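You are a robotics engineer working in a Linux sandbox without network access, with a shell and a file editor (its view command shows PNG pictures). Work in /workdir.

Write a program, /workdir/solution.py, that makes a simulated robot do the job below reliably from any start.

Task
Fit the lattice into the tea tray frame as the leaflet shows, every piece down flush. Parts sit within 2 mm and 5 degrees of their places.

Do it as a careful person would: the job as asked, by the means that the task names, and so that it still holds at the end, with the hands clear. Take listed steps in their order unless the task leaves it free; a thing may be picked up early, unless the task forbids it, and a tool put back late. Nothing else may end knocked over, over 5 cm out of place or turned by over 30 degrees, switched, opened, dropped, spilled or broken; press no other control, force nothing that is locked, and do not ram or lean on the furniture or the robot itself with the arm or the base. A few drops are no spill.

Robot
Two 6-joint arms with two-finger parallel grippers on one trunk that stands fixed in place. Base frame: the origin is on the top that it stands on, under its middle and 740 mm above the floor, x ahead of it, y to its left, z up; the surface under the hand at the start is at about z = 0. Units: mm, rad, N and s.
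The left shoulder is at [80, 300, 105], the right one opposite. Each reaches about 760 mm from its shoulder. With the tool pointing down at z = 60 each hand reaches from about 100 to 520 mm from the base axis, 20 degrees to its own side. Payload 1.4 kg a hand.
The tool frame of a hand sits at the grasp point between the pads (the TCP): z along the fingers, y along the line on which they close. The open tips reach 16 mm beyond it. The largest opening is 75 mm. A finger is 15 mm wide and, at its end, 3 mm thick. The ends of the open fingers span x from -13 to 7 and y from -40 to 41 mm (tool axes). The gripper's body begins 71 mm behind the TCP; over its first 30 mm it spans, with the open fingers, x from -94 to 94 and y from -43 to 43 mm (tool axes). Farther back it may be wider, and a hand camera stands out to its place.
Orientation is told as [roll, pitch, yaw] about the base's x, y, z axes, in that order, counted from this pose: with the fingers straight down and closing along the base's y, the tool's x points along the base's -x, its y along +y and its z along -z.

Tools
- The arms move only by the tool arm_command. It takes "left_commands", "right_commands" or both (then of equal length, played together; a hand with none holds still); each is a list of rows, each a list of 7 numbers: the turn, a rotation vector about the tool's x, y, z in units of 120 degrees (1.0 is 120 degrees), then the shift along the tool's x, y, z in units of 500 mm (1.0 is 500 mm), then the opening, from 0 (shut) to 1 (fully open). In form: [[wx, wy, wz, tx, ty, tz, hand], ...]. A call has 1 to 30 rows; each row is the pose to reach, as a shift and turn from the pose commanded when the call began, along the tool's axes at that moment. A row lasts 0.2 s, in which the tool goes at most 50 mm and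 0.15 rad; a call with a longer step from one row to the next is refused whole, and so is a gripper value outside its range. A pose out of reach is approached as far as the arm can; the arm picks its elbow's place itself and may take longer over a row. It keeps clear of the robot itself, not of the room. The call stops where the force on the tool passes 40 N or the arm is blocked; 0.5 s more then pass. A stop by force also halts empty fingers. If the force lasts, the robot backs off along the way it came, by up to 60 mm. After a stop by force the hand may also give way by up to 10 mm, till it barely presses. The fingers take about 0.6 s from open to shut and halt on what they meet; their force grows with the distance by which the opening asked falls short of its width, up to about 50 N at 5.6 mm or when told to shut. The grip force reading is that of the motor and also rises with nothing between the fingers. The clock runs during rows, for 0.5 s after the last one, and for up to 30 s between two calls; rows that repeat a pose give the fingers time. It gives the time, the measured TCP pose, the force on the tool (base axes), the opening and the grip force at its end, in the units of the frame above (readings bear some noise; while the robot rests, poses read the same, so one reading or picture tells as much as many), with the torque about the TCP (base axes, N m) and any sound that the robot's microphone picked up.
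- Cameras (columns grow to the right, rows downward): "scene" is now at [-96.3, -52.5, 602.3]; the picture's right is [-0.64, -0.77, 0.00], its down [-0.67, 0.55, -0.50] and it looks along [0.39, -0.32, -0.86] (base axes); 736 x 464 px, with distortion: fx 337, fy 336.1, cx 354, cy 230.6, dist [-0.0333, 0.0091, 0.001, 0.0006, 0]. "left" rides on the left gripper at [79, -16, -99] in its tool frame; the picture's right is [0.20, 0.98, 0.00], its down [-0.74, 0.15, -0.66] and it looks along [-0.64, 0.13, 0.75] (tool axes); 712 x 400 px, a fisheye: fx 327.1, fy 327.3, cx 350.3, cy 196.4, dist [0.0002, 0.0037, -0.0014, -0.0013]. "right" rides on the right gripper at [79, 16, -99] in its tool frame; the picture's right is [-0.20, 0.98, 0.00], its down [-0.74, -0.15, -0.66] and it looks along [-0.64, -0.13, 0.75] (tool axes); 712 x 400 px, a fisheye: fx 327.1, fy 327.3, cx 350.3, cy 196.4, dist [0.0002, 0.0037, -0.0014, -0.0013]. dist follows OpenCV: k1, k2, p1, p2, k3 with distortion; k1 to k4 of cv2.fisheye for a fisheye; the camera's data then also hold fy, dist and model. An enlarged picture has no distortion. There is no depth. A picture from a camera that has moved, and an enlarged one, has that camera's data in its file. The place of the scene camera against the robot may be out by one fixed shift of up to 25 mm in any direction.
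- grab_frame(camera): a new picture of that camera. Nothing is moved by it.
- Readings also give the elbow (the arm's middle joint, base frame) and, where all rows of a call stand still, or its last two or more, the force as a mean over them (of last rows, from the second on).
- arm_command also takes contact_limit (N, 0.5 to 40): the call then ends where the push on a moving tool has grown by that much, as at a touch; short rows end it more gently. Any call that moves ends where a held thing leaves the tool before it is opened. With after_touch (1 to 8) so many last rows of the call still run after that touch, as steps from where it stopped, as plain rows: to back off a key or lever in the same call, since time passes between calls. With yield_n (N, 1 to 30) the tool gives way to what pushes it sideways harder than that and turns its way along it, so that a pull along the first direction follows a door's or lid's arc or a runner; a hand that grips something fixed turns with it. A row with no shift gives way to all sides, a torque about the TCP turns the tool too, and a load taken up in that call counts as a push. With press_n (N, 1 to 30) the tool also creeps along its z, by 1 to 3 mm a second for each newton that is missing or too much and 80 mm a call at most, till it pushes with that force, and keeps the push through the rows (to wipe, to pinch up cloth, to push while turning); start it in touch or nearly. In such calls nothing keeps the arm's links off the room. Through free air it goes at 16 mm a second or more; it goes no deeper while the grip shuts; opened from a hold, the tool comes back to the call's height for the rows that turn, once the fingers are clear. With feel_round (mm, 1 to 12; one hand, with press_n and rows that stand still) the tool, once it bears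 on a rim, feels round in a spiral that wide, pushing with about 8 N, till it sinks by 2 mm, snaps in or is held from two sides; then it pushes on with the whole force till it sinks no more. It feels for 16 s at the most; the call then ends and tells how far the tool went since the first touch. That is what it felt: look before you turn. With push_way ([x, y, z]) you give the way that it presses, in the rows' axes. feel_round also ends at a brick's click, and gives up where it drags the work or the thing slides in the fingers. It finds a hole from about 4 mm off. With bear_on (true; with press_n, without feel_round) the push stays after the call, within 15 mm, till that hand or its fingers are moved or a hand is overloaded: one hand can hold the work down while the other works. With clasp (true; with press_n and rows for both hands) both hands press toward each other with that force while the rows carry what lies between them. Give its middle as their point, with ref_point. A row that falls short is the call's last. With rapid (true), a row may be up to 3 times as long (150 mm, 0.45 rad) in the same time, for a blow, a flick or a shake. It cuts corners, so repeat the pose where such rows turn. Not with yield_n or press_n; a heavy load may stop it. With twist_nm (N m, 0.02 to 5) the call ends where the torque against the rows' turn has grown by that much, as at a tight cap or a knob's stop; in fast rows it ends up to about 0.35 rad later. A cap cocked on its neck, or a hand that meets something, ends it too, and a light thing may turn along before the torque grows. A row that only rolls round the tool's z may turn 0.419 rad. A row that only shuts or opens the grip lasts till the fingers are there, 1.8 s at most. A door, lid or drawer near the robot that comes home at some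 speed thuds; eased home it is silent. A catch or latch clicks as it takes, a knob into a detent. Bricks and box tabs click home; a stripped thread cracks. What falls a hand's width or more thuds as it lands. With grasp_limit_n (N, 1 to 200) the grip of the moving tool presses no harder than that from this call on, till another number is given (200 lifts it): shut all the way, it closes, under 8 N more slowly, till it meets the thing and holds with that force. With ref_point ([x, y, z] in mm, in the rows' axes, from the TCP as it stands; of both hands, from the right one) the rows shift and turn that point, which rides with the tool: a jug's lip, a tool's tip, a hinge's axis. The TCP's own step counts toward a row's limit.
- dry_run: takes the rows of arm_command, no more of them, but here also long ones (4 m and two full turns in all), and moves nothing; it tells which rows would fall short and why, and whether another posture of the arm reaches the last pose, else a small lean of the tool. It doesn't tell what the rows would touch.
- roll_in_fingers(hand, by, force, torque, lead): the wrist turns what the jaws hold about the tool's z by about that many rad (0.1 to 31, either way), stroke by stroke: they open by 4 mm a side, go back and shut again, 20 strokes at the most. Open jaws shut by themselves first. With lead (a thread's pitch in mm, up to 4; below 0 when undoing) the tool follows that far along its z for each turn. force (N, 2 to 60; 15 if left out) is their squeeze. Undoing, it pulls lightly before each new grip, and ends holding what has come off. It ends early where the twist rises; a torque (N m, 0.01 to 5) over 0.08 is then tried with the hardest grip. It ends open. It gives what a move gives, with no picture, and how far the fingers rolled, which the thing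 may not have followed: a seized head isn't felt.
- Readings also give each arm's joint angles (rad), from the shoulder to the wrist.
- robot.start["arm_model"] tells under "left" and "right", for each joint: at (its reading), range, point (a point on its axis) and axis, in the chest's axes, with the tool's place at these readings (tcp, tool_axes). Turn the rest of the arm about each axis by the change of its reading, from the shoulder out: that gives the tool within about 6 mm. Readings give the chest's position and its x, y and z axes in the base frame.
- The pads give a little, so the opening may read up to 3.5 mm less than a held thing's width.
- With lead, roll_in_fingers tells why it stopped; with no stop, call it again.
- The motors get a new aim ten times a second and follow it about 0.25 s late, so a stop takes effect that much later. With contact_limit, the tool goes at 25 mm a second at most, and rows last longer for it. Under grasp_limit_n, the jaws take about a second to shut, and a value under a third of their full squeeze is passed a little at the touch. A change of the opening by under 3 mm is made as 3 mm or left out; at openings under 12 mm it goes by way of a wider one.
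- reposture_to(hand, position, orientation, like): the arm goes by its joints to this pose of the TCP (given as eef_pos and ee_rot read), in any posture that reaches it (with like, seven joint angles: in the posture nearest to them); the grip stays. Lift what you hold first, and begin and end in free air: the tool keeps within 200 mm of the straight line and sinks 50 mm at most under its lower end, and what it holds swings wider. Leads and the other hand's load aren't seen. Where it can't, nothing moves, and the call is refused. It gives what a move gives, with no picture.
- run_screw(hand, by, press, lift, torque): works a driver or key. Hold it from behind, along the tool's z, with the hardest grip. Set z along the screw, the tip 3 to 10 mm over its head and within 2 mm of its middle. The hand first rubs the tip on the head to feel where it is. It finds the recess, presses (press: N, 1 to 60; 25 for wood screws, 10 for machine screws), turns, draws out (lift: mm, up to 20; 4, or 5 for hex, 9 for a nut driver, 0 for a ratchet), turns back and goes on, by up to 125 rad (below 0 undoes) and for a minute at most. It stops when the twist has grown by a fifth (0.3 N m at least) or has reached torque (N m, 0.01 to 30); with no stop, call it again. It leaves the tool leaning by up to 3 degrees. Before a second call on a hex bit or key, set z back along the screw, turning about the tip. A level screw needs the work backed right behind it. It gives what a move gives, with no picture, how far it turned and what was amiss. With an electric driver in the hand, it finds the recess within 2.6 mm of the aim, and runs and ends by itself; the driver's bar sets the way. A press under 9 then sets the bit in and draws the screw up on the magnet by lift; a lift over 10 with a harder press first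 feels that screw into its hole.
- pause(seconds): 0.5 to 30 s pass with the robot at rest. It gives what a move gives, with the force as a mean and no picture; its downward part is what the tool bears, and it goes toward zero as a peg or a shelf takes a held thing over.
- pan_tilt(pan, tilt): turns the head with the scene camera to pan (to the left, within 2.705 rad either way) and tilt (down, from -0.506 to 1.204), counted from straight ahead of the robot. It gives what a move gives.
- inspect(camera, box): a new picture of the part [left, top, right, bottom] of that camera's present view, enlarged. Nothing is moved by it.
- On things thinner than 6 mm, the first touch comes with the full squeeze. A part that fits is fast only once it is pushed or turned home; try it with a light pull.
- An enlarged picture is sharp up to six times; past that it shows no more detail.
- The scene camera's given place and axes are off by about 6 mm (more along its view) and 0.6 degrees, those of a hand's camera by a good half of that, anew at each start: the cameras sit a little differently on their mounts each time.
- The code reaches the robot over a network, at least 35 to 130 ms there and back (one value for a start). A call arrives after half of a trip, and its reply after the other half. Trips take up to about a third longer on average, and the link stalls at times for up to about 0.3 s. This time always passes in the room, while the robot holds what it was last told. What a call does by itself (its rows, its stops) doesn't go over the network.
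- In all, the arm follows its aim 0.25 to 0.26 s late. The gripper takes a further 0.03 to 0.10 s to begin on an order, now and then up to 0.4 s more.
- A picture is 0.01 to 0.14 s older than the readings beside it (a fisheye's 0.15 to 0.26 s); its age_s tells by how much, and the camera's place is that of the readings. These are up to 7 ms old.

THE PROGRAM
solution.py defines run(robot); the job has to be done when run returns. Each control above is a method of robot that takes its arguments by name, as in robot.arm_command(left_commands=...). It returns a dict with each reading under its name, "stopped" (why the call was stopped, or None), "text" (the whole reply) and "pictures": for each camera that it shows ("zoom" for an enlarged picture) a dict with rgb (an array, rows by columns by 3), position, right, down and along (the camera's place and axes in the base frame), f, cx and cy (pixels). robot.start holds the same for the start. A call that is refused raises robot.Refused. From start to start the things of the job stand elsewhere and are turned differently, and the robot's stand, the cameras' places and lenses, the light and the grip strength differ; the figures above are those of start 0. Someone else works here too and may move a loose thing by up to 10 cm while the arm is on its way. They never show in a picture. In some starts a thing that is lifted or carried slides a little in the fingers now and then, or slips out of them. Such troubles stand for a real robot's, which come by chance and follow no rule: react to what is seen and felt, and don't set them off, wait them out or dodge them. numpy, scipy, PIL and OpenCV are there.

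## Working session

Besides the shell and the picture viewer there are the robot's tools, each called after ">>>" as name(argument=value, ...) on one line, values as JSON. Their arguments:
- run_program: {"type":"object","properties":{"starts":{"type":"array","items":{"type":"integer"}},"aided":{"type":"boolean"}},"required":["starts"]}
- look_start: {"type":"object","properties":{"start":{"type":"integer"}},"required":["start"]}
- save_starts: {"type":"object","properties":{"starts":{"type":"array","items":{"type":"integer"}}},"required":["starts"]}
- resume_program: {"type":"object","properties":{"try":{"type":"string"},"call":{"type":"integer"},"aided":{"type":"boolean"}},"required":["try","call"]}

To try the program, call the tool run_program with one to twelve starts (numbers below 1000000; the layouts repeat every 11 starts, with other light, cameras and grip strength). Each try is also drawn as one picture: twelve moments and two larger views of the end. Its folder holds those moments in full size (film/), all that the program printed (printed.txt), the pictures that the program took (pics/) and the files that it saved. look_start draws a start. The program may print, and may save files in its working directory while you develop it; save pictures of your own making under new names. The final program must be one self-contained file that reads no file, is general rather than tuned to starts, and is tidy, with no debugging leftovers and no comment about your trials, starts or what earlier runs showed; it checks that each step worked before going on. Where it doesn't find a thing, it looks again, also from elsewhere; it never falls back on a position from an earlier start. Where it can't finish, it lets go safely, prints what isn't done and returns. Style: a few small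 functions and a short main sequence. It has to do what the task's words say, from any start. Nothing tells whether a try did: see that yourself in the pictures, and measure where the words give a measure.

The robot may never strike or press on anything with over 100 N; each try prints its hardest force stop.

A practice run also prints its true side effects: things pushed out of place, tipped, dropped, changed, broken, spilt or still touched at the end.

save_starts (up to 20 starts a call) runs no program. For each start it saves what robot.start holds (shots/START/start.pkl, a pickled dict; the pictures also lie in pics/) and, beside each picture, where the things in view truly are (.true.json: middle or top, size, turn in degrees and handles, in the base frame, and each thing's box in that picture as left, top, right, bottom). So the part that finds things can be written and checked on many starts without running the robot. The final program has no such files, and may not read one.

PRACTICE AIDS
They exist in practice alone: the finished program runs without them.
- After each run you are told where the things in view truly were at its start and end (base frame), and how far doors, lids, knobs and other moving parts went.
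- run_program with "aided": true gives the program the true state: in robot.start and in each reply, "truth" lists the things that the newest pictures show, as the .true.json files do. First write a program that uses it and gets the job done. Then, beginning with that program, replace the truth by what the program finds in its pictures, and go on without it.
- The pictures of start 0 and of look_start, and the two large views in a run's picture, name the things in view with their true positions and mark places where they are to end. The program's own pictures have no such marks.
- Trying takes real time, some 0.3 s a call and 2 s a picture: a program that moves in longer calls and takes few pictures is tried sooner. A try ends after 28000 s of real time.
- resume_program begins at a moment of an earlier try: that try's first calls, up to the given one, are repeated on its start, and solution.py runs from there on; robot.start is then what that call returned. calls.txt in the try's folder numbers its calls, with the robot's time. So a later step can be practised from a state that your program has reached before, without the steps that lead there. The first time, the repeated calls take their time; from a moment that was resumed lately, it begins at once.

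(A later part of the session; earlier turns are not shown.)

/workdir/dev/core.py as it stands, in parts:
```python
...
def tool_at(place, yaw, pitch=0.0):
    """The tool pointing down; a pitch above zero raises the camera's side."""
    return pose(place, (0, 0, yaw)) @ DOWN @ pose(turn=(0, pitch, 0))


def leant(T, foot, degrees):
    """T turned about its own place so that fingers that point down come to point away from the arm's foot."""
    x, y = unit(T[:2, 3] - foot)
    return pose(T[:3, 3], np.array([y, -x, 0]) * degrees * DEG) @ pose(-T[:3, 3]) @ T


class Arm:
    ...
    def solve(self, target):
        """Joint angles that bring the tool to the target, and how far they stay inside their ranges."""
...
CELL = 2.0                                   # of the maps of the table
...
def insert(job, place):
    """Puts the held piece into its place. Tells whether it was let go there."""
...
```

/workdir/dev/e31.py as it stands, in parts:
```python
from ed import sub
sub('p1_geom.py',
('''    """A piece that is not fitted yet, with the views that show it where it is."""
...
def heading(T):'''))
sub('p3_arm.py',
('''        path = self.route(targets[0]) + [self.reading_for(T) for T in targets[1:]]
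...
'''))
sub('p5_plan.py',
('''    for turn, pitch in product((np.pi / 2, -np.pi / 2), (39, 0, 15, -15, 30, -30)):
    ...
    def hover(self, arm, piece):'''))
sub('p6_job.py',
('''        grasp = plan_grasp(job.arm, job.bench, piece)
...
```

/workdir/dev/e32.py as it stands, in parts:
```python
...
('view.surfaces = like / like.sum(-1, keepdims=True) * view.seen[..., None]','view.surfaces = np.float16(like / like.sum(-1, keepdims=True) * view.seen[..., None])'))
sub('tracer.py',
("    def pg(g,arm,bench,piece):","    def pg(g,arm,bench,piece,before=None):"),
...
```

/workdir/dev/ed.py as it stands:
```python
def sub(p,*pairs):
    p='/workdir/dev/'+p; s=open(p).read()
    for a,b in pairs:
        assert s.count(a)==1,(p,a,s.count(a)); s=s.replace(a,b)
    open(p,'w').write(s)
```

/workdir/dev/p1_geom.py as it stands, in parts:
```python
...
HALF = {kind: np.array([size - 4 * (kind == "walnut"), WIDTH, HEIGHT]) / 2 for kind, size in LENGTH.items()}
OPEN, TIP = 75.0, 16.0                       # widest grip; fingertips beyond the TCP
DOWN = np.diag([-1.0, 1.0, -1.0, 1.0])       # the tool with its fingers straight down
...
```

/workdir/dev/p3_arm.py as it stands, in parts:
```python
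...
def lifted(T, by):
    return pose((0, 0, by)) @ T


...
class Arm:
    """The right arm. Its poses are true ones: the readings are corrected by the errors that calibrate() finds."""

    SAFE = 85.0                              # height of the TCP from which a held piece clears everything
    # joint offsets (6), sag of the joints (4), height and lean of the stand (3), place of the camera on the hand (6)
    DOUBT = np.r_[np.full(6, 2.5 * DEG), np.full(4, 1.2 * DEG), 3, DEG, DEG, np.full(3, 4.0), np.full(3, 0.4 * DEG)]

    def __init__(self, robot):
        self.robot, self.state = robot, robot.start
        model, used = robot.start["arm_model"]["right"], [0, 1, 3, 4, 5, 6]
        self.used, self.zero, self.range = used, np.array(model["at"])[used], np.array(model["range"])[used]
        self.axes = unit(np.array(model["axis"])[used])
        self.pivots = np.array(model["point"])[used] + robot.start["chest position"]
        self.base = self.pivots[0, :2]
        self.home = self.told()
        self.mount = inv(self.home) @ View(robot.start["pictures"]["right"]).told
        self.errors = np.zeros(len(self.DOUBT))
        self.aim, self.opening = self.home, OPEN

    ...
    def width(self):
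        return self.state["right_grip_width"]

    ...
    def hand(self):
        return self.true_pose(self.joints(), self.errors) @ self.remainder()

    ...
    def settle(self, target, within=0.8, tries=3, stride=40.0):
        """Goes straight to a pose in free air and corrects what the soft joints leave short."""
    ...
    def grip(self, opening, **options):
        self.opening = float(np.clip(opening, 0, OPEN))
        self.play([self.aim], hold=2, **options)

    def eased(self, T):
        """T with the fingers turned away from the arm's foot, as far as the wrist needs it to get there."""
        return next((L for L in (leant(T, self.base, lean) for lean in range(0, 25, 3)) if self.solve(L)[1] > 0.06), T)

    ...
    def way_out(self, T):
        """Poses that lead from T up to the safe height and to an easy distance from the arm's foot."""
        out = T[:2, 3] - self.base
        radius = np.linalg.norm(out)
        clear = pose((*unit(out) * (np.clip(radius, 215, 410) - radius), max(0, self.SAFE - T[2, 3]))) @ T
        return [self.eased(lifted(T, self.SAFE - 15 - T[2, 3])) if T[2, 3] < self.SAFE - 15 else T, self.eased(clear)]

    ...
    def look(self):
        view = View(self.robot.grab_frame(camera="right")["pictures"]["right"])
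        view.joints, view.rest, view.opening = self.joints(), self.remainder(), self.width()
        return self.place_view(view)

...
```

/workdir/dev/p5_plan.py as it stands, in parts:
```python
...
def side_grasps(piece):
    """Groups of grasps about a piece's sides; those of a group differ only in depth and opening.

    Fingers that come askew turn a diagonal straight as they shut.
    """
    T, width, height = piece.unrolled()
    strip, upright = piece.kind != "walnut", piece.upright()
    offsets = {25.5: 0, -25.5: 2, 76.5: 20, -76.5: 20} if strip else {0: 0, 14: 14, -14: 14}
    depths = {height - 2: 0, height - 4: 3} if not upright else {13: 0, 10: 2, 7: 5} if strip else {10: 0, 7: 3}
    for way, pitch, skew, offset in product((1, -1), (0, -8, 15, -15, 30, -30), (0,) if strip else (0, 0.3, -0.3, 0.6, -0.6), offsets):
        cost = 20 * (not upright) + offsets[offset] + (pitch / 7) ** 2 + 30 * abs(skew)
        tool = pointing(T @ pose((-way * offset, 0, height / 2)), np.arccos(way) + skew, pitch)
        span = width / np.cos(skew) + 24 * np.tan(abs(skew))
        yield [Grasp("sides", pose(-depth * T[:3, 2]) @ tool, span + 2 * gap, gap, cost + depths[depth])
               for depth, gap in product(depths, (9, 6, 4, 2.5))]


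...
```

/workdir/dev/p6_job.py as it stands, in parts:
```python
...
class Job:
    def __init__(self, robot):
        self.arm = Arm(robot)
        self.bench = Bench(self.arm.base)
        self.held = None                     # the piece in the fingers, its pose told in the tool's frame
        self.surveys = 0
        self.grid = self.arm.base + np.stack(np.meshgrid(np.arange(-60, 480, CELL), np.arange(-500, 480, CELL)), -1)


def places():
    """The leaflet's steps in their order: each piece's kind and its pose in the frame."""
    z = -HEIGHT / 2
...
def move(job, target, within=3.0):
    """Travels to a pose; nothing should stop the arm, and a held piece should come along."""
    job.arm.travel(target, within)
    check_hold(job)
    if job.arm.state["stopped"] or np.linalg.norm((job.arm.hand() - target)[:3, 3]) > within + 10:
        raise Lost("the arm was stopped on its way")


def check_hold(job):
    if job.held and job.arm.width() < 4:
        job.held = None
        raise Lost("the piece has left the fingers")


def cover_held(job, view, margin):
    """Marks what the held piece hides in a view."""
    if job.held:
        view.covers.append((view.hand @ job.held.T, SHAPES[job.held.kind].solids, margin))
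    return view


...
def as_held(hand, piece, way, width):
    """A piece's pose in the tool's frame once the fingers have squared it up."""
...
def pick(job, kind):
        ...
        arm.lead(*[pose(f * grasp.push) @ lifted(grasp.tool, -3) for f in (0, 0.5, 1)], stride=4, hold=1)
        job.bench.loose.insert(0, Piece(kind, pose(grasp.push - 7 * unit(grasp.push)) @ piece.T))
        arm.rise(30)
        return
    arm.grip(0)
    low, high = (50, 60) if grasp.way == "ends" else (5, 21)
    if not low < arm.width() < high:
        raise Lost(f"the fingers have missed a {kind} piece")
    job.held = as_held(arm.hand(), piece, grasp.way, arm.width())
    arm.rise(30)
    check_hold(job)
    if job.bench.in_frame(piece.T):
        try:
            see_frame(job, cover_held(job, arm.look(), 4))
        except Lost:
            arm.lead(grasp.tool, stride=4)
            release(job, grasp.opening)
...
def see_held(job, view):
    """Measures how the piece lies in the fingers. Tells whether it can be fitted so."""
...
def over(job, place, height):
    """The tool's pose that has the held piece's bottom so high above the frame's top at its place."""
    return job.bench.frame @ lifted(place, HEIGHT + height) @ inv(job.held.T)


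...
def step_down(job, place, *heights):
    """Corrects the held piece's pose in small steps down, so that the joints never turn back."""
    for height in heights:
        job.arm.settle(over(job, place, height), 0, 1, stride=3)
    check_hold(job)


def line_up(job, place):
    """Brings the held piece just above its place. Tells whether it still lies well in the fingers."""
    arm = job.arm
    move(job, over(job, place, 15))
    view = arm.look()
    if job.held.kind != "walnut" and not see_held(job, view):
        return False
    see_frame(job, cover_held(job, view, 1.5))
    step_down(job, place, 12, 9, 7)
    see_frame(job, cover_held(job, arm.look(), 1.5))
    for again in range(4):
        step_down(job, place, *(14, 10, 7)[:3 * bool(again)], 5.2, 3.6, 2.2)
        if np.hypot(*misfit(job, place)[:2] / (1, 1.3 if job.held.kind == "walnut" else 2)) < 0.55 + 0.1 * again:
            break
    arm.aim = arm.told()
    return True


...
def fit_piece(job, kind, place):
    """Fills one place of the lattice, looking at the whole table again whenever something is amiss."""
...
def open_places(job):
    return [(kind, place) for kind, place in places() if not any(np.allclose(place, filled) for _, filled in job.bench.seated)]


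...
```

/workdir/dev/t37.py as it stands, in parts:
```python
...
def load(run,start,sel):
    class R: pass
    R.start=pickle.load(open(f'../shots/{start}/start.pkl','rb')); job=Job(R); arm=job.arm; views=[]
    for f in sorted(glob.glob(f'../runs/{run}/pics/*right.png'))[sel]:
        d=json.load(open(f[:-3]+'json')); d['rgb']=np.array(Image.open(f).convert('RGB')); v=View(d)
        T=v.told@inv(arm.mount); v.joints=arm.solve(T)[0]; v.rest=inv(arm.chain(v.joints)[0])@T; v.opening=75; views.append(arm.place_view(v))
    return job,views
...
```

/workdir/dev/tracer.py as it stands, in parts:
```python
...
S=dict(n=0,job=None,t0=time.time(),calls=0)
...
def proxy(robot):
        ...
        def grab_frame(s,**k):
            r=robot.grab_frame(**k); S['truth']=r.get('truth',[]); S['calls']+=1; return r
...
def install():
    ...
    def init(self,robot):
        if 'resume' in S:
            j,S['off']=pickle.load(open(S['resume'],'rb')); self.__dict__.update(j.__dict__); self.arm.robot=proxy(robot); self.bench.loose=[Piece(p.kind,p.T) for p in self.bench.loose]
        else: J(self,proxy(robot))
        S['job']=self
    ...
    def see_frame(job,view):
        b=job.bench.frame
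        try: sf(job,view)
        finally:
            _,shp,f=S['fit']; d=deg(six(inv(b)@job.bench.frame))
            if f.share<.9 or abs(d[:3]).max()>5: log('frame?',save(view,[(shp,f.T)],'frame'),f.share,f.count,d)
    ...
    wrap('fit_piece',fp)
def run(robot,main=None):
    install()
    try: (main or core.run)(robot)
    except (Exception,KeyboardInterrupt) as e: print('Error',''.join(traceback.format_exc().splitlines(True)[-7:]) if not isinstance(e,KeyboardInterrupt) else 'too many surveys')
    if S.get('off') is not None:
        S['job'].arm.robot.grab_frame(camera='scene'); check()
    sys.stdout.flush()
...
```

View /workdir/pics/m.png

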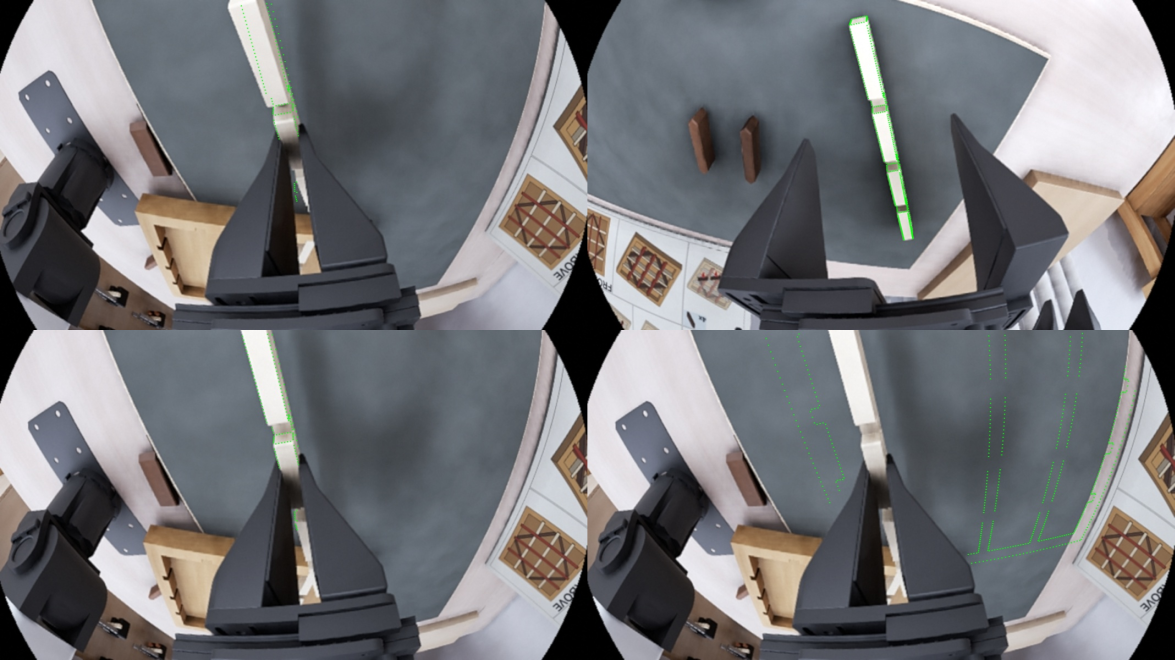

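```bash
cd /workdir; awk '$2>=185 && $2<=196' runs/043_start76/calls.txt | tr '\n' ';'; cat > dev/t41.py <<'E'
import pickle,sys
sys.path.insert(0,'/workdir/dev')
from core import *
j,off=pickle.load(open('/workdir/runs/043_start76/state2.pkl','rb')); a=j.arm
for z in (70,85,100,115,130,145):
    print(z,[next((l for l in range(0,25,3) if a.solve(leant(tool_at((60+r,-300,z),0),a.base,l))[1]>.06),None) for r in range(180,521,30)])
E
python dev/t41.py; cat > solution.py <<'E'
def run(robot):
    r=robot.grab_frame(camera='scene')
    print([(t['name'][:3],t['centre'],t['yaw'],t['tilt']) for t in r['truth'] if t['name'][:3] in('map','tea')], robot.start['right_eef_pos'],robot.start['right_ee_rot'])
E
```

```text
121 185.8 s arm_command;122 187.2 s arm_command;123 187.3 s dry_run;124 190.4 s arm_command;125 193.4 s arm_command;126 194.4 s arm_command;127 195.3 s arm_command;128 195.4 s grab_frame;129 195.5 s dry_run;70 [0, 0, 0, 0, 0, 0, 0, 0, 0, 6, 9, 15]
85 [0, 0, 0, 0, 0, 0, 0, 0, 3, 6, 12, 18]
100 [0, 0, 0, 0, 0, 0, 0, 0, 6, 9, 15, 21]
115 [0, 0, 0, 0, 0, 0, 0, 3, 6, 12, 15, 21]
130 [0, 0, 0, 0, 0, 0, 3, 6, 9, 12, 18, 24]
145 [0, 0, 0, 0, 0, 3, 6, 9, 12, 15, 21, 24]
```

>>> resume_program(try="043_start76", call=122, aided=true)

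```text
start 76: the program ran to its end; ended at 187 s after 1 calls; force stops 0; side effects: lattice low0 is still touched; picture: runs/044_start76/film.png
truly, at the start (base frame, mm): tea tray frame middle [320.0, -300.0, 21.0], turned -90.0 degrees; maple lattice strip middle [280.0, 40.0, 18.0], turned 0.0 degrees; maple lattice strip middle [280.0, -5.0, 18.0], turned 0.0 degrees; maple lattice strip middle [280.0, -50.0, 18.0], turned 0.0 degrees; padauk lattice strip middle [280.0, -550.0, 18.0], turned 0.0 degrees; padauk lattice strip middle [280.0, -595.0, 18.0], turned 0.0 degrees; padauk lattice strip middle [280.0, -640.0, 18.0], turned 0.0 degrees; walnut diagonal middle [168.0, -108.0, 18.0], turned -81.0 degrees; walnut diagonal middle [152.0, -300.0, 5.0], turned -96.0 degrees; walnut diagonal middle [233.0, -477.0, 18.0], turned 92.0 degrees; walnut diagonal middle [80.0, -468.0, 9.0], turned -166.0 degrees; walnut diagonal middle [295.0, -95.0, 18.0], turned 0.0 degrees; walnut diagonal middle [295.0, -140.0, 18.0], turned 0.0 degrees; walnut diagonal middle [285.0, -716.0, 5.0], turned -5.0 degrees; walnut diagonal middle [295.0, -460.0, 18.0], turned 0.0 degrees; mdf backing board middle [430.0, 250.0, 9.0], turned -90.0 degrees
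truly, at the end (base frame, mm): tea tray frame middle [320.0, -300.0, 21.0], turned -90.0 degrees; maple lattice strip middle [279.0, 39.0, 43.0], turned 0.0 degrees; maple lattice strip middle [320.0, -300.0, 23.0], turned -90.0 degrees; maple lattice strip middle [371.0, -300.0, 23.0], turned -90.0 degrees; padauk lattice strip middle [280.0, -550.0, 18.0], turned 0.0 degrees; padauk lattice strip middle [280.0, -595.0, 18.0], turned 0.0 degrees; padauk lattice strip middle [280.0, -640.0, 18.0], turned 0.0 degrees; walnut diagonal middle [168.0, -108.0, 18.0], turned -81.0 degrees; walnut diagonal middle [152.0, -300.0, 5.0], turned -96.0 degrees; walnut diagonal middle [233.0, -477.0, 18.0], turned 92.0 degrees; walnut diagonal middle [80.0, -468.0, 9.0], turned -166.0 degrees; walnut diagonal middle [295.0, -95.0, 18.0], turned 0.0 degrees; walnut diagonal middle [295.0, -140.0, 18.0], turned 0.0 degrees; walnut diagonal middle [285.0, -716.0, 5.0], turned -5.0 degrees; walnut diagonal middle [295.0, -460.0, 18.0], turned 0.0 degrees; mdf backing board middle [430.0, 250.0, 9.0], turned -90.0 degrees
[('tea', [320.0, -300.0, 21.0], -90.0, 0), ('map', [279.0, 39.0, 43.0], 0.0, 1), ('map', [320.0, -300.0, 23.0], -90.0, 0), ('map', [371.0, -300.0, 23.0], -90.0, 0)] [253.0, 41.1, 57.1] [-0.002, 0.0, 0.038]
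```

>>> resume_program(try="043_start76", call=124, aided=true)

```text
start 76: the program ran to its end; ended at 191 s after 1 calls; force stops 0; side effects: lattice low0 is still touched; picture: runs/045_start76/film.png
truly, at the start (base frame, mm): tea tray frame middle [320.0, -300.0, 21.0], turned -90.0 degrees; maple lattice strip middle [280.0, 40.0, 18.0], turned 0.0 degrees; maple lattice strip middle [280.0, -5.0, 18.0], turned 0.0 degrees; maple lattice strip middle [280.0, -50.0, 18.0], turned 0.0 degrees; padauk lattice strip middle [280.0, -550.0, 18.0], turned 0.0 degrees; padauk lattice strip middle [280.0, -595.0, 18.0], turned 0.0 degrees; padauk lattice strip middle [280.0, -640.0, 18.0], turned 0.0 degrees; walnut diagonal middle [168.0, -108.0, 18.0], turned -81.0 degrees; walnut diagonal middle [152.0, -300.0, 5.0], turned -96.0 degrees; walnut diagonal middle [233.0, -477.0, 18.0], turned 92.0 degrees; walnut diagonal middle [80.0, -468.0, 9.0], turned -166.0 degrees; walnut diagonal middle [295.0, -95.0, 18.0], turned 0.0 degrees; walnut diagonal middle [295.0, -140.0, 18.0], turned 0.0 degrees; walnut diagonal middle [285.0, -716.0, 5.0], turned -5.0 degrees; walnut diagonal middle [295.0, -460.0, 18.0], turned 0.0 degrees; mdf backing board middle [430.0, 250.0, 9.0], turned -90.0 degrees
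truly, at the end (base frame, mm): tea tray frame middle [310.0, -331.0, 21.0], turned -96.0 degrees; maple lattice strip middle [341.0, -153.0, 65.0], turned -47.0 degrees; maple lattice strip middle [310.0, -331.0, 23.0], turned -96.0 degrees; maple lattice strip middle [361.0, -336.0, 23.0], turned -96.0 degrees; padauk lattice strip middle [280.0, -550.0, 18.0], turned 0.0 degrees; padauk lattice strip middle [280.0, -595.0, 18.0], turned 0.0 degrees; padauk lattice strip middle [280.0, -640.0, 18.0], turned 0.0 degrees; walnut diagonal middle [168.0, -108.0, 18.0], turned -81.0 degrees; walnut diagonal middle [152.0, -300.0, 5.0], turned -96.0 degrees; walnut diagonal middle [233.0, -477.0, 18.0], turned 92.0 degrees; walnut diagonal middle [80.0, -468.0, 9.0], turned -166.0 degrees; walnut diagonal middle [295.0, -95.0, 18.0], turned 0.0 degrees; walnut diagonal middle [295.0, -140.0, 18.0], turned 0.0 degrees; walnut diagonal middle [285.0, -716.0, 5.0], turned -5.0 degrees; walnut diagonal middle [295.0, -460.0, 18.0], turned 0.0 degrees; mdf backing board middle [430.0, 250.0, 9.0], turned -90.0 degrees
[('tea', [310.0, -331.0, 21.0], -96.0, 0), ('map', [341.0, -153.0, 65.0], -47.0, 24), ('map', [310.0, -331.0, 23.0], -96.0, 0), ('map', [361.0, -336.0, 23.0], -96.0, 0)] [323.8, -137.4, 91.0] [0.045, 0.002, -0.807]
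```

```bash
cd /workdir/dev; python - <<'E'
from ed import sub
sub('p1_geom.py',('''OPEN, TIP = 75.0, 16.0 ''','''LOW, HIGH = 85.0, 125.0                      # heights of travel; at the second, a strip that droops still clears the frame
OPEN, TIP = 75.0, 16.0 '''))
sub('p3_arm.py',('''    SAFE = 85.0                              # height of the TCP from which a held piece clears everything
''',''),
('self.aim, self.opening = self.home, OPEN','self.aim, self.opening, self.level = self.home, OPEN, LOW'),
('up to the safe height and','up to the height of travel and'),
('max(0, self.SAFE - T[2, 3])','max(0, self.level - T[2, 3])'),
('[self.eased(lifted(T, self.SAFE - 15 - T[2, 3])) if T[2, 3] < self.SAFE - 15 else T,','[self.eased(lifted(T, self.level - 15 - T[2, 3])) if T[2, 3] < self.level - 15 else T,'))
sub('p5_plan.py',('{25.5: 0, -25.5: 2, 76.5: 20, -76.5: 20}','{10: 0, 25.5: 5, -25.5: 7, 76.5: 25, -76.5: 25}'))
sub('p6_job.py',
('''        self.grid = self''','''        self.grid = self'''),
('''np.arange(-500, 480, CELL)), -1)
''','''np.arange(-500, 480, CELL)), -1)

    def hold(self, piece):
        self.held, self.arm.level = piece, HIGH if piece and piece.kind != "walnut" else LOW
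'''),
('''        job.held = None
        raise''','''        job.hold(None)
        raise'''),
('job.held = as_held(arm.hand(), piece, grasp.way, arm.width())','job.hold(as_held(arm.hand(), piece, grasp.way, arm.width()))'),
('''    job.held = None
    job.arm.grip(opening)''','''    job.hold(None)
    job.arm.grip(opening)'''),
('''    job.held = None
    strokes''','''    strokes'''),
('''    move(job, over(job, place, 15))
    view = arm.look()
    if job.held.kind != "walnut" and not see_held(job, view):
        return False
    see_frame(job, cover_held(job, view, 1.5))
    step_down(job, place, 12, 9, 7)
''','''    strip = job.held.kind != "walnut"
    move(job, arm.eased(over(job, place, 65 if strip else 15)))
    view = arm.look()
    if strip and not see_held(job, view):
        return False
    see_frame(job, cover_held(job, view, 1.5))
    arm.settle(over(job, place, 15), 3, 1, stride=15)
    step_down(job, place, 12, 9, 7)
'''),
('(1, 1.3 if job.held.kind == "walnut" else 2)','(1, 2 if strip else 1.3)'))
sub('tracer.py',("self.arm.robot=proxy(robot); self.bench","self.arm.robot=proxy(robot); self.arm.level=LOW; self.bench"),
("def run(robot,main=None):","""def some(n):
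    def main(robot):
        job=core.Job(robot)
        for step in core.open_places(job)[:n]: core.fit_piece(job,*step)
    return lambda robot: run(robot,main)
def run(robot,main=None):"""))
E
sh build.sh; cd ..; grep -h "DONE maple [12]" runs/043_start{56,60}/out.txt; awk '$1>=640 && $1<=720' runs/043_start62/out.txt | cut -c1-150|head -12; cat > solution.py <<'E'
import sys; sys.path.insert(0,'/workdir/dev')
from tracer import some,S
S['resume']='/workdir/runs/043_start76/state2.pkl'
run=some(4)
E
```

```text
126 DONE maple 1 call 79 real 203 MB 360
187 DONE maple 2 call 122 real 239 MB 360
136 DONE maple 1 call 83 real 208 MB 359
192 DONE maple 2 call 120 real 237 MB 359
654 survey 3 w(141,-144,4 y48 p-0 r90) w(347,-713,4 y-3 p-0 r90) frame (320,-300,32 y0 p0 r0)
668 seat [-18.0 -18.0] 47 None 48 None TRUE(243,-275,23 y45 t0)
673 see 49 w (78,-476,9 y83 p0 r0) -> (77,-477,9 y84 p0 r0) 0.90 13 TRUE(76,-477,9 y84 t0)
680 got w 7.80 [-0.6 -15.5 0.2]
688 held 50 0.75/133 [-0.8 0.0 -15.4 0.0 0.2 -0.1] true- [0.2 0.3 -0.3] t 0 
706 lined [1.1 0.4] [-0.5 -0.2]
714 sunk [-0.1 0.1 12.7 0.0 0.0 0.0]
720 seat [-0.8 -0.5] 51 [-0.5 1.0] 52 [-1.0 -2.0] TRUE(243,-326,23 y135 t0)
720 DONE walnut 12 call 515 real 606 MB 360
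720 plan sides (141,-144,18 y48 p-0 r0) open 26 cost 25 push 0 dry 35
```

>>> resume_program(try="043_start76", call=112, aided=true)

```text
start 76: the program ran to its end; ended at 391 s after 156 calls; force stops 0; side effects: none; picture: runs/046_start76/film.png
truly, at the start (base frame, mm): tea tray frame middle [320.0, -300.0, 21.0], turned -90.0 degrees; maple lattice strip middle [280.0, 40.0, 18.0], turned 0.0 degrees; maple lattice strip middle [280.0, -5.0, 18.0], turned 0.0 degrees; maple lattice strip middle [280.0, -50.0, 18.0], turned 0.0 degrees; padauk lattice strip middle [280.0, -550.0, 18.0], turned 0.0 degrees; padauk lattice strip middle [280.0, -595.0, 18.0], turned 0.0 degrees; padauk lattice strip middle [280.0, -640.0, 18.0], turned 0.0 degrees; walnut diagonal middle [168.0, -108.0, 18.0], turned -81.0 degrees; walnut diagonal middle [152.0, -300.0, 5.0], turned -96.0 degrees; walnut diagonal middle [233.0, -477.0, 18.0], turned 92.0 degrees; walnut diagonal middle [80.0, -468.0, 9.0], turned -166.0 degrees; walnut diagonal middle [295.0, -95.0, 18.0], turned 0.0 degrees; walnut diagonal middle [295.0, -140.0, 18.0], turned 0.0 degrees; walnut diagonal middle [285.0, -716.0, 5.0], turned -5.0 degrees; walnut diagonal middle [295.0, -460.0, 18.0], turned 0.0 degrees; mdf backing board middle [430.0, 250.0, 9.0], turned -90.0 degrees
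truly, at the end (base frame, mm): tea tray frame middle [320.0, -300.0, 21.0], turned -90.0 degrees; maple lattice strip middle [269.0, -300.0, 23.0], turned -90.0 degrees; maple lattice strip middle [320.0, -300.0, 23.0], turned -90.0 degrees; maple lattice strip middle [371.0, -300.0, 23.0], turned -90.0 degrees; padauk lattice strip middle [320.0, -351.0, 23.0], turned 0.0 degrees; padauk lattice strip middle [320.0, -300.0, 23.0], turned 0.0 degrees; padauk lattice strip middle [320.0, -249.0, 23.0], turned 0.0 degrees; walnut diagonal middle [168.0, -108.0, 18.0], turned -81.0 degrees; walnut diagonal middle [152.0, -300.0, 5.0], turned -96.0 degrees; walnut diagonal middle [233.0, -477.0, 18.0], turned 92.0 degrees; walnut diagonal middle [80.0, -468.0, 9.0], turned -166.0 degrees; walnut diagonal middle [295.0, -95.0, 18.0], turned 0.0 degrees; walnut diagonal middle [295.0, -140.0, 18.0], turned 0.0 degrees; walnut diagonal middle [285.0, -716.0, 5.0], turned -5.0 degrees; walnut diagonal middle [295.0, -460.0, 18.0], turned 0.0 degrees; mdf backing board middle [430.0, 250.0, 9.0], turned -90.0 degrees
```

```bash
cd /workdir; d=$(ls -d runs/* | tail -1); echo $d; grep -vE " (see|seat) " $d/out.txt | cut -c1-130
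```

```text
runs/046_start76
188 got w 8.10 [9.1 -12.3 0.4]
195 held 1 0.78/135 [9.4 0.3 -12.5 -0.2 0.4 0.1] true- [-1.0 -1.2 -2.7] t 3 SLID
203 lined [-0.1 0.3]
222 drop w12/z2.4 w0/z3.0 w22/z3.0
226 DONE maple 3 call 38 real 91 MB 171
239 got w 8.10 [10.2 -11.4 -0.2]
246 held 5 0.90/90 [10.8 0.2 -11.5 0.1 -0.2 0.1] true- [-0.4 -0.4 -0.3] t 0 
260 lined [0.4 0.8] [0.2 0.3]
277 drop w12/z3.1 w0/z1.2 w22/z1.2
282 DONE padauk 4 call 75 real 119 MB 171
293 got w 8.10 [10.0 -10.7 -0.1]
298 held 9 0.89/90 [10.6 0.1 -10.8 -0.1 -0.2 -0.0] true- [-0.7 -0.0 0.4] t 0 
306 lined [-0.2 0.2]
326 drop w12/z2.8 w0/z3.1 w22/z3.6
330 DONE padauk 5 call 108 real 143 MB 171
340 got w 8.10 [10.2 -11.6 -0.1]
346 held 13 0.81/89 [9.6 0.1 -11.9 -0.2 -0.2 -0.0] true- [0.5 0.7 -0.3] t 0 
367 lined [-0.7 -0.4] [-0.7 0.1] [0.1 0.4]
387 drop w12/z4.9 w0/z1.9 w22/z2.1
391 DONE padauk 6 call 155 real 175 MB 171
391 VERDICT missing 8 w(396,-275,23 y-45 p0 r0) w(396,-326,23 y45 p0 r0) w(346,-224,23 y-45 p0 r0)
```

```bash
cd /workdir
grep -B7 -A1 "Looking again" runs/043_start62/out.txt | cut -c1-170; grep -h "ON LATT" -B4 -A6 runs/043_start58/out.txt | cut -c1-130; for s in 55 57 62; do tail -3 runs/043_start$s/out.txt | head -2 | cut -c1-120; done; grep -h "^[0-9]* seat" runs/043_start{55,57,62}/out.txt | grep -oE "TRUE\([0-9]+,-?[0-9]+,[0-9]+" | cut -d, -f3 | sort | uniq -c
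```

```text
573 got w 7.80 [-0.1 -15.3 -0.1]
579 held 43 0.89/133 [-0.2 0.1 -15.2 0.0 -0.2 -0.1] true- [-0.6 -0.1 0.2] t 1 
595 lined [0.9 -0.2] [-0.0 -0.3]
604 sunk [0.2 -0.2 12.4 -0.0 0.1 -0.0]
609 seat [-0.5 -0.8] 44 [-0.5 -1.0] 45 [-0.5 -0.5] TRUE(243,-275,23 y45 t0)
609 DONE walnut 11 call 432 real 515 MB 360
614 see 46 w (142,-150,12 y40 p7 r0) -> (141,-147,9 y42 p1 r0) 0.81 13 TRUE(139,-142,5 y-133 t90)
Looking again: the fingers have missed a walnut piece.
654 survey 3 w(141,-144,4 y48 p-0 r90) w(347,-713,4 y-3 p-0 r90) frame (320,-300,32 y0 p0 r0)
613 see 46 w (160,-406,16 y18 p16 r0) -> (159,-406,15 y19 p17 r-0) 0.86 13 TRUE(160,-406,17 y-161 t18)
622 got w 7.90 [0.0 -14.7 -0.0]
627 held 47 0.83/124 [2.2 -0.1 -14.6 0.0 -0.0 0.0] true- [-1.2 0.4 1.8] t 1 
636 lined [-0.2 -0.2]
641 ON LATTICE [-0.7 -0.2 16.5 -0.1 0.1 0.0]
644 held 48 0.82/124 [2.2 -0.1 -14.5 0.1 -0.1 0.0] true- [-1.0 1.6 1.6] t 1 
653 lined [-0.4 -0.3]
661 sunk [-0.3 -0.1 11.8 -0.2 -0.2 0.3]
666 seat [-0.8 -0.8] 49 [-1.5 -1.0] 50 [0.0 -0.5] TRUE(243,-325,23 y135 t0)
666 DONE walnut 12 call 477 real 565 MB 360
671 see 51 w (287,-685,18 y11 p0 r0) -> (286,-685,18 y11 p0 r-0) 0.89 13 TRUE(287,-684,18 y11 t0)
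873 seat [-0.2 -1.2] 84 [-1.0 -3.0] 85 [0.5 0.5] 
883 seat [-1.0 -0.8] 86 [0.0 0.0] 87 [-2.0 -1.5] 
1028 seat [-1.0 -0.5] 84 [-1.0 -1.0] 85 [-1.0 0.0] 
1038 seat [-1.2 0.0] 86 [-2.0 1.0] 87 [-0.5 -1.0] 
1067 seat [0.5 -1.5] 91 [-0.5 -2.5] 92 [1.5 -0.5] 
1076 seat [-0.5 -0.2] 93 [0.0 0.5] 94 [-1.0 -1.0] 
      3 18
     40 23
```

```bash
cd /workdir; ls runs/043_start55/film | tr '\n' ' '; for s in 55 57 62; do grep -nE "seat|see " runs/043_start$s/out.txt | grep -v TRUE | head -1 | cut -c1-100; grep -E "DONE walnut 14" runs/043_start$s/out.txt; done; python - <<'E'
import cv2,glob,numpy as np
ims=[]
for s in (55,57,62):
    im=cv2.imread(f'/workdir/runs/043_start{s}/film.png'); print(im.shape)
    f=sorted(glob.glob(f'/workdir/runs/043_start{s}/d*_seat.jpg'))[-1]; ims.append(cv2.resize(cv2.imread(f),None,fx=.45,fy=.45))
cv2.imwrite('/workdir/pics/m.png',np.hstack(ims))
E
```

```text
00_0s.png 01_36s.png 02_79s.png 03_118s.png 04_165s.png 05_232s.png 06_289s.png 07_400s.png 08_554s.png 09_721s.png 10_800s.png 11_885s.png 106:767 seat [-0.8 -1.2] 58 [0.0 0.0] 59 [-1.5 -2.5] 
767 DONE walnut 14 call 543 real 628 MB 360
108:923 seat [-0.8 -0.8] 58 [-1.5 0.5] 59 [0.0 -2.0] 
923 DONE walnut 14 call 638 real 737 MB 360
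123:962 seat [-0.5 -0.5] 65 [0.0 0.0] 66 [-1.0 -1.0] 
962 DONE walnut 14 call 673 real 755 MB 360
(1000, 1280, 3)
(1000, 1280, 3)
(1000, 1280, 3)
```

View /workdir/runs/043_start55/film.png

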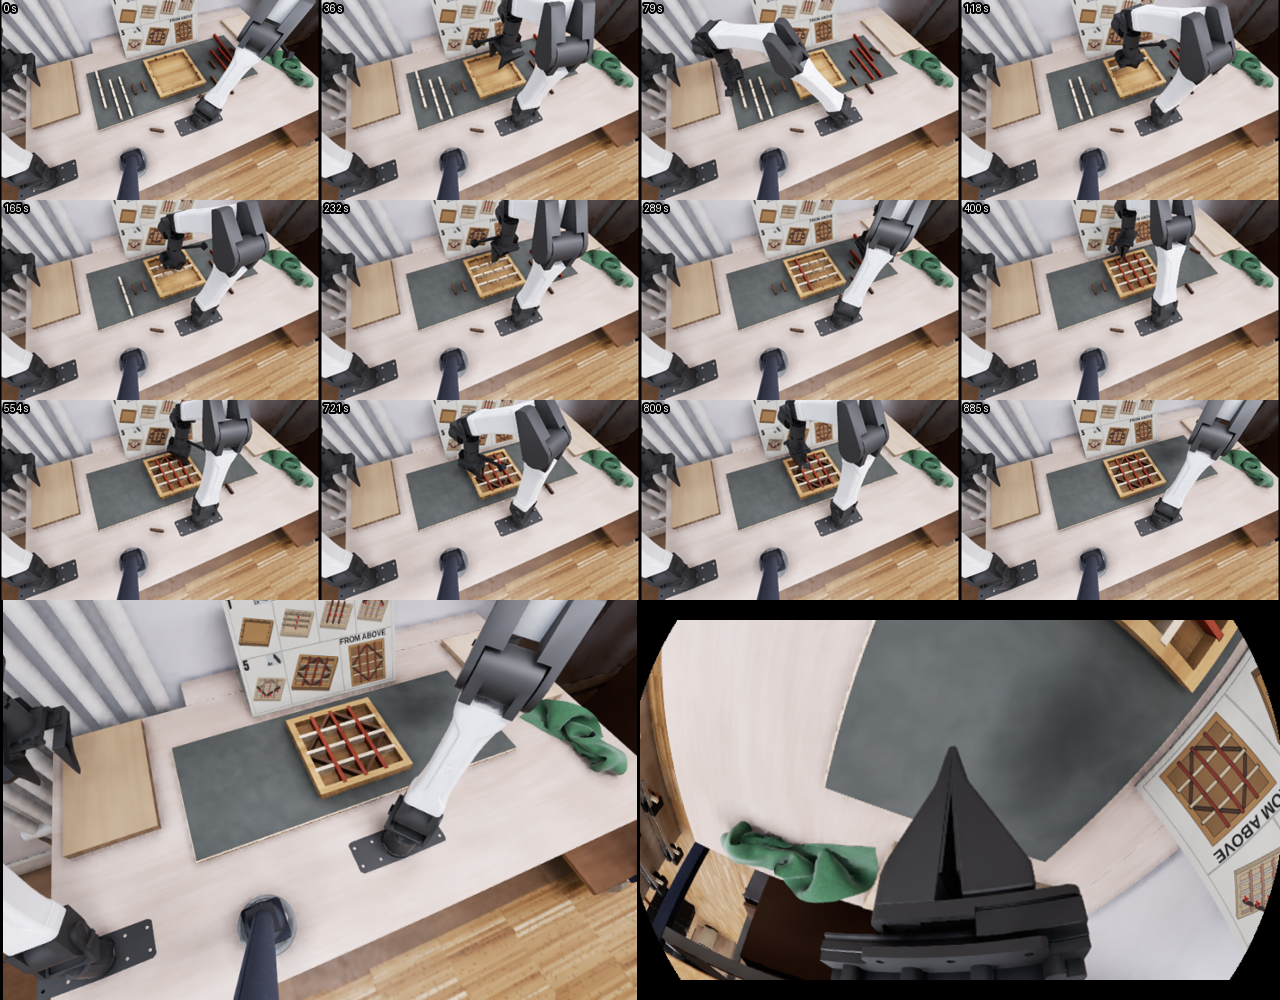

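```bash
cd /workdir; python - <<'E'
import cv2,numpy as np
a=cv2.imread('runs/043_start56/film.png')[600:,:640]; b=cv2.imread('runs/043_start59/film.png')[600:,:640]
cv2.imwrite('pics/m.png',np.hstack([a,b]))
E
for s in 55 56 57 58 59 60 61 62 63 64; do echo -n "$s: "; grep -E "^[0-9]+ see " runs/043_start$s/out.txt | tail -1 | grep -oE "TRUE.*" | tr '\n' ' '; grep -E "^[0-9]+ held " runs/043_start$s/out.txt | grep -oE " t [0-9]+" | tail -8 | tr '\n' ' '; echo; done
```

```text
55: TRUE(143,-503,14 y-172 t11)  t 1  t 1  t 1  t 1  t 179  t 179  t 1  t 2 
56: TRUE(336,-108,18 y35 t180)  t 0  t 0  t 0  t 0  t 1  t 1  t 1  t 180 
57: TRUE(314,-86,18 y-141 t180)  t 1  t 1  t 1  t 1  t 1  t 0  t 1  t 179 
58: TRUE(91,-83,9 y132 t0)  t 1  t 0  t 1  t 0  t 1  t 1  t 1  t 0 
59: TRUE(109,-467,9 y48 t0)  t 1  t 2  t 1  t 1  t 1  t 1  t 0  t 1 
60: TRUE(156,-115,9 y86 t0)  t 0  t 1  t 1  t 1  t 1  t 1  t 1  t 0 
61: TRUE(324,-685,18 y-11 t0)  t 2  t 1  t 1  t 15  t 0  t 1  t 0  t 7 
62: TRUE(334,-106,18 y-144 t180)  t 1  t 0  t 2  t 1  t 1  t 0  t 0  t 179 
63: TRUE(110,-485,9 y72 t0)  t 1  t 1  t 0  t 1  t 1  t 1  t 0  t 1 
64: TRUE(336,-87,18 y-141 t180)  t 0  t 1  t 1  t 1  t 1  t 1  t 1  t 179 
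```

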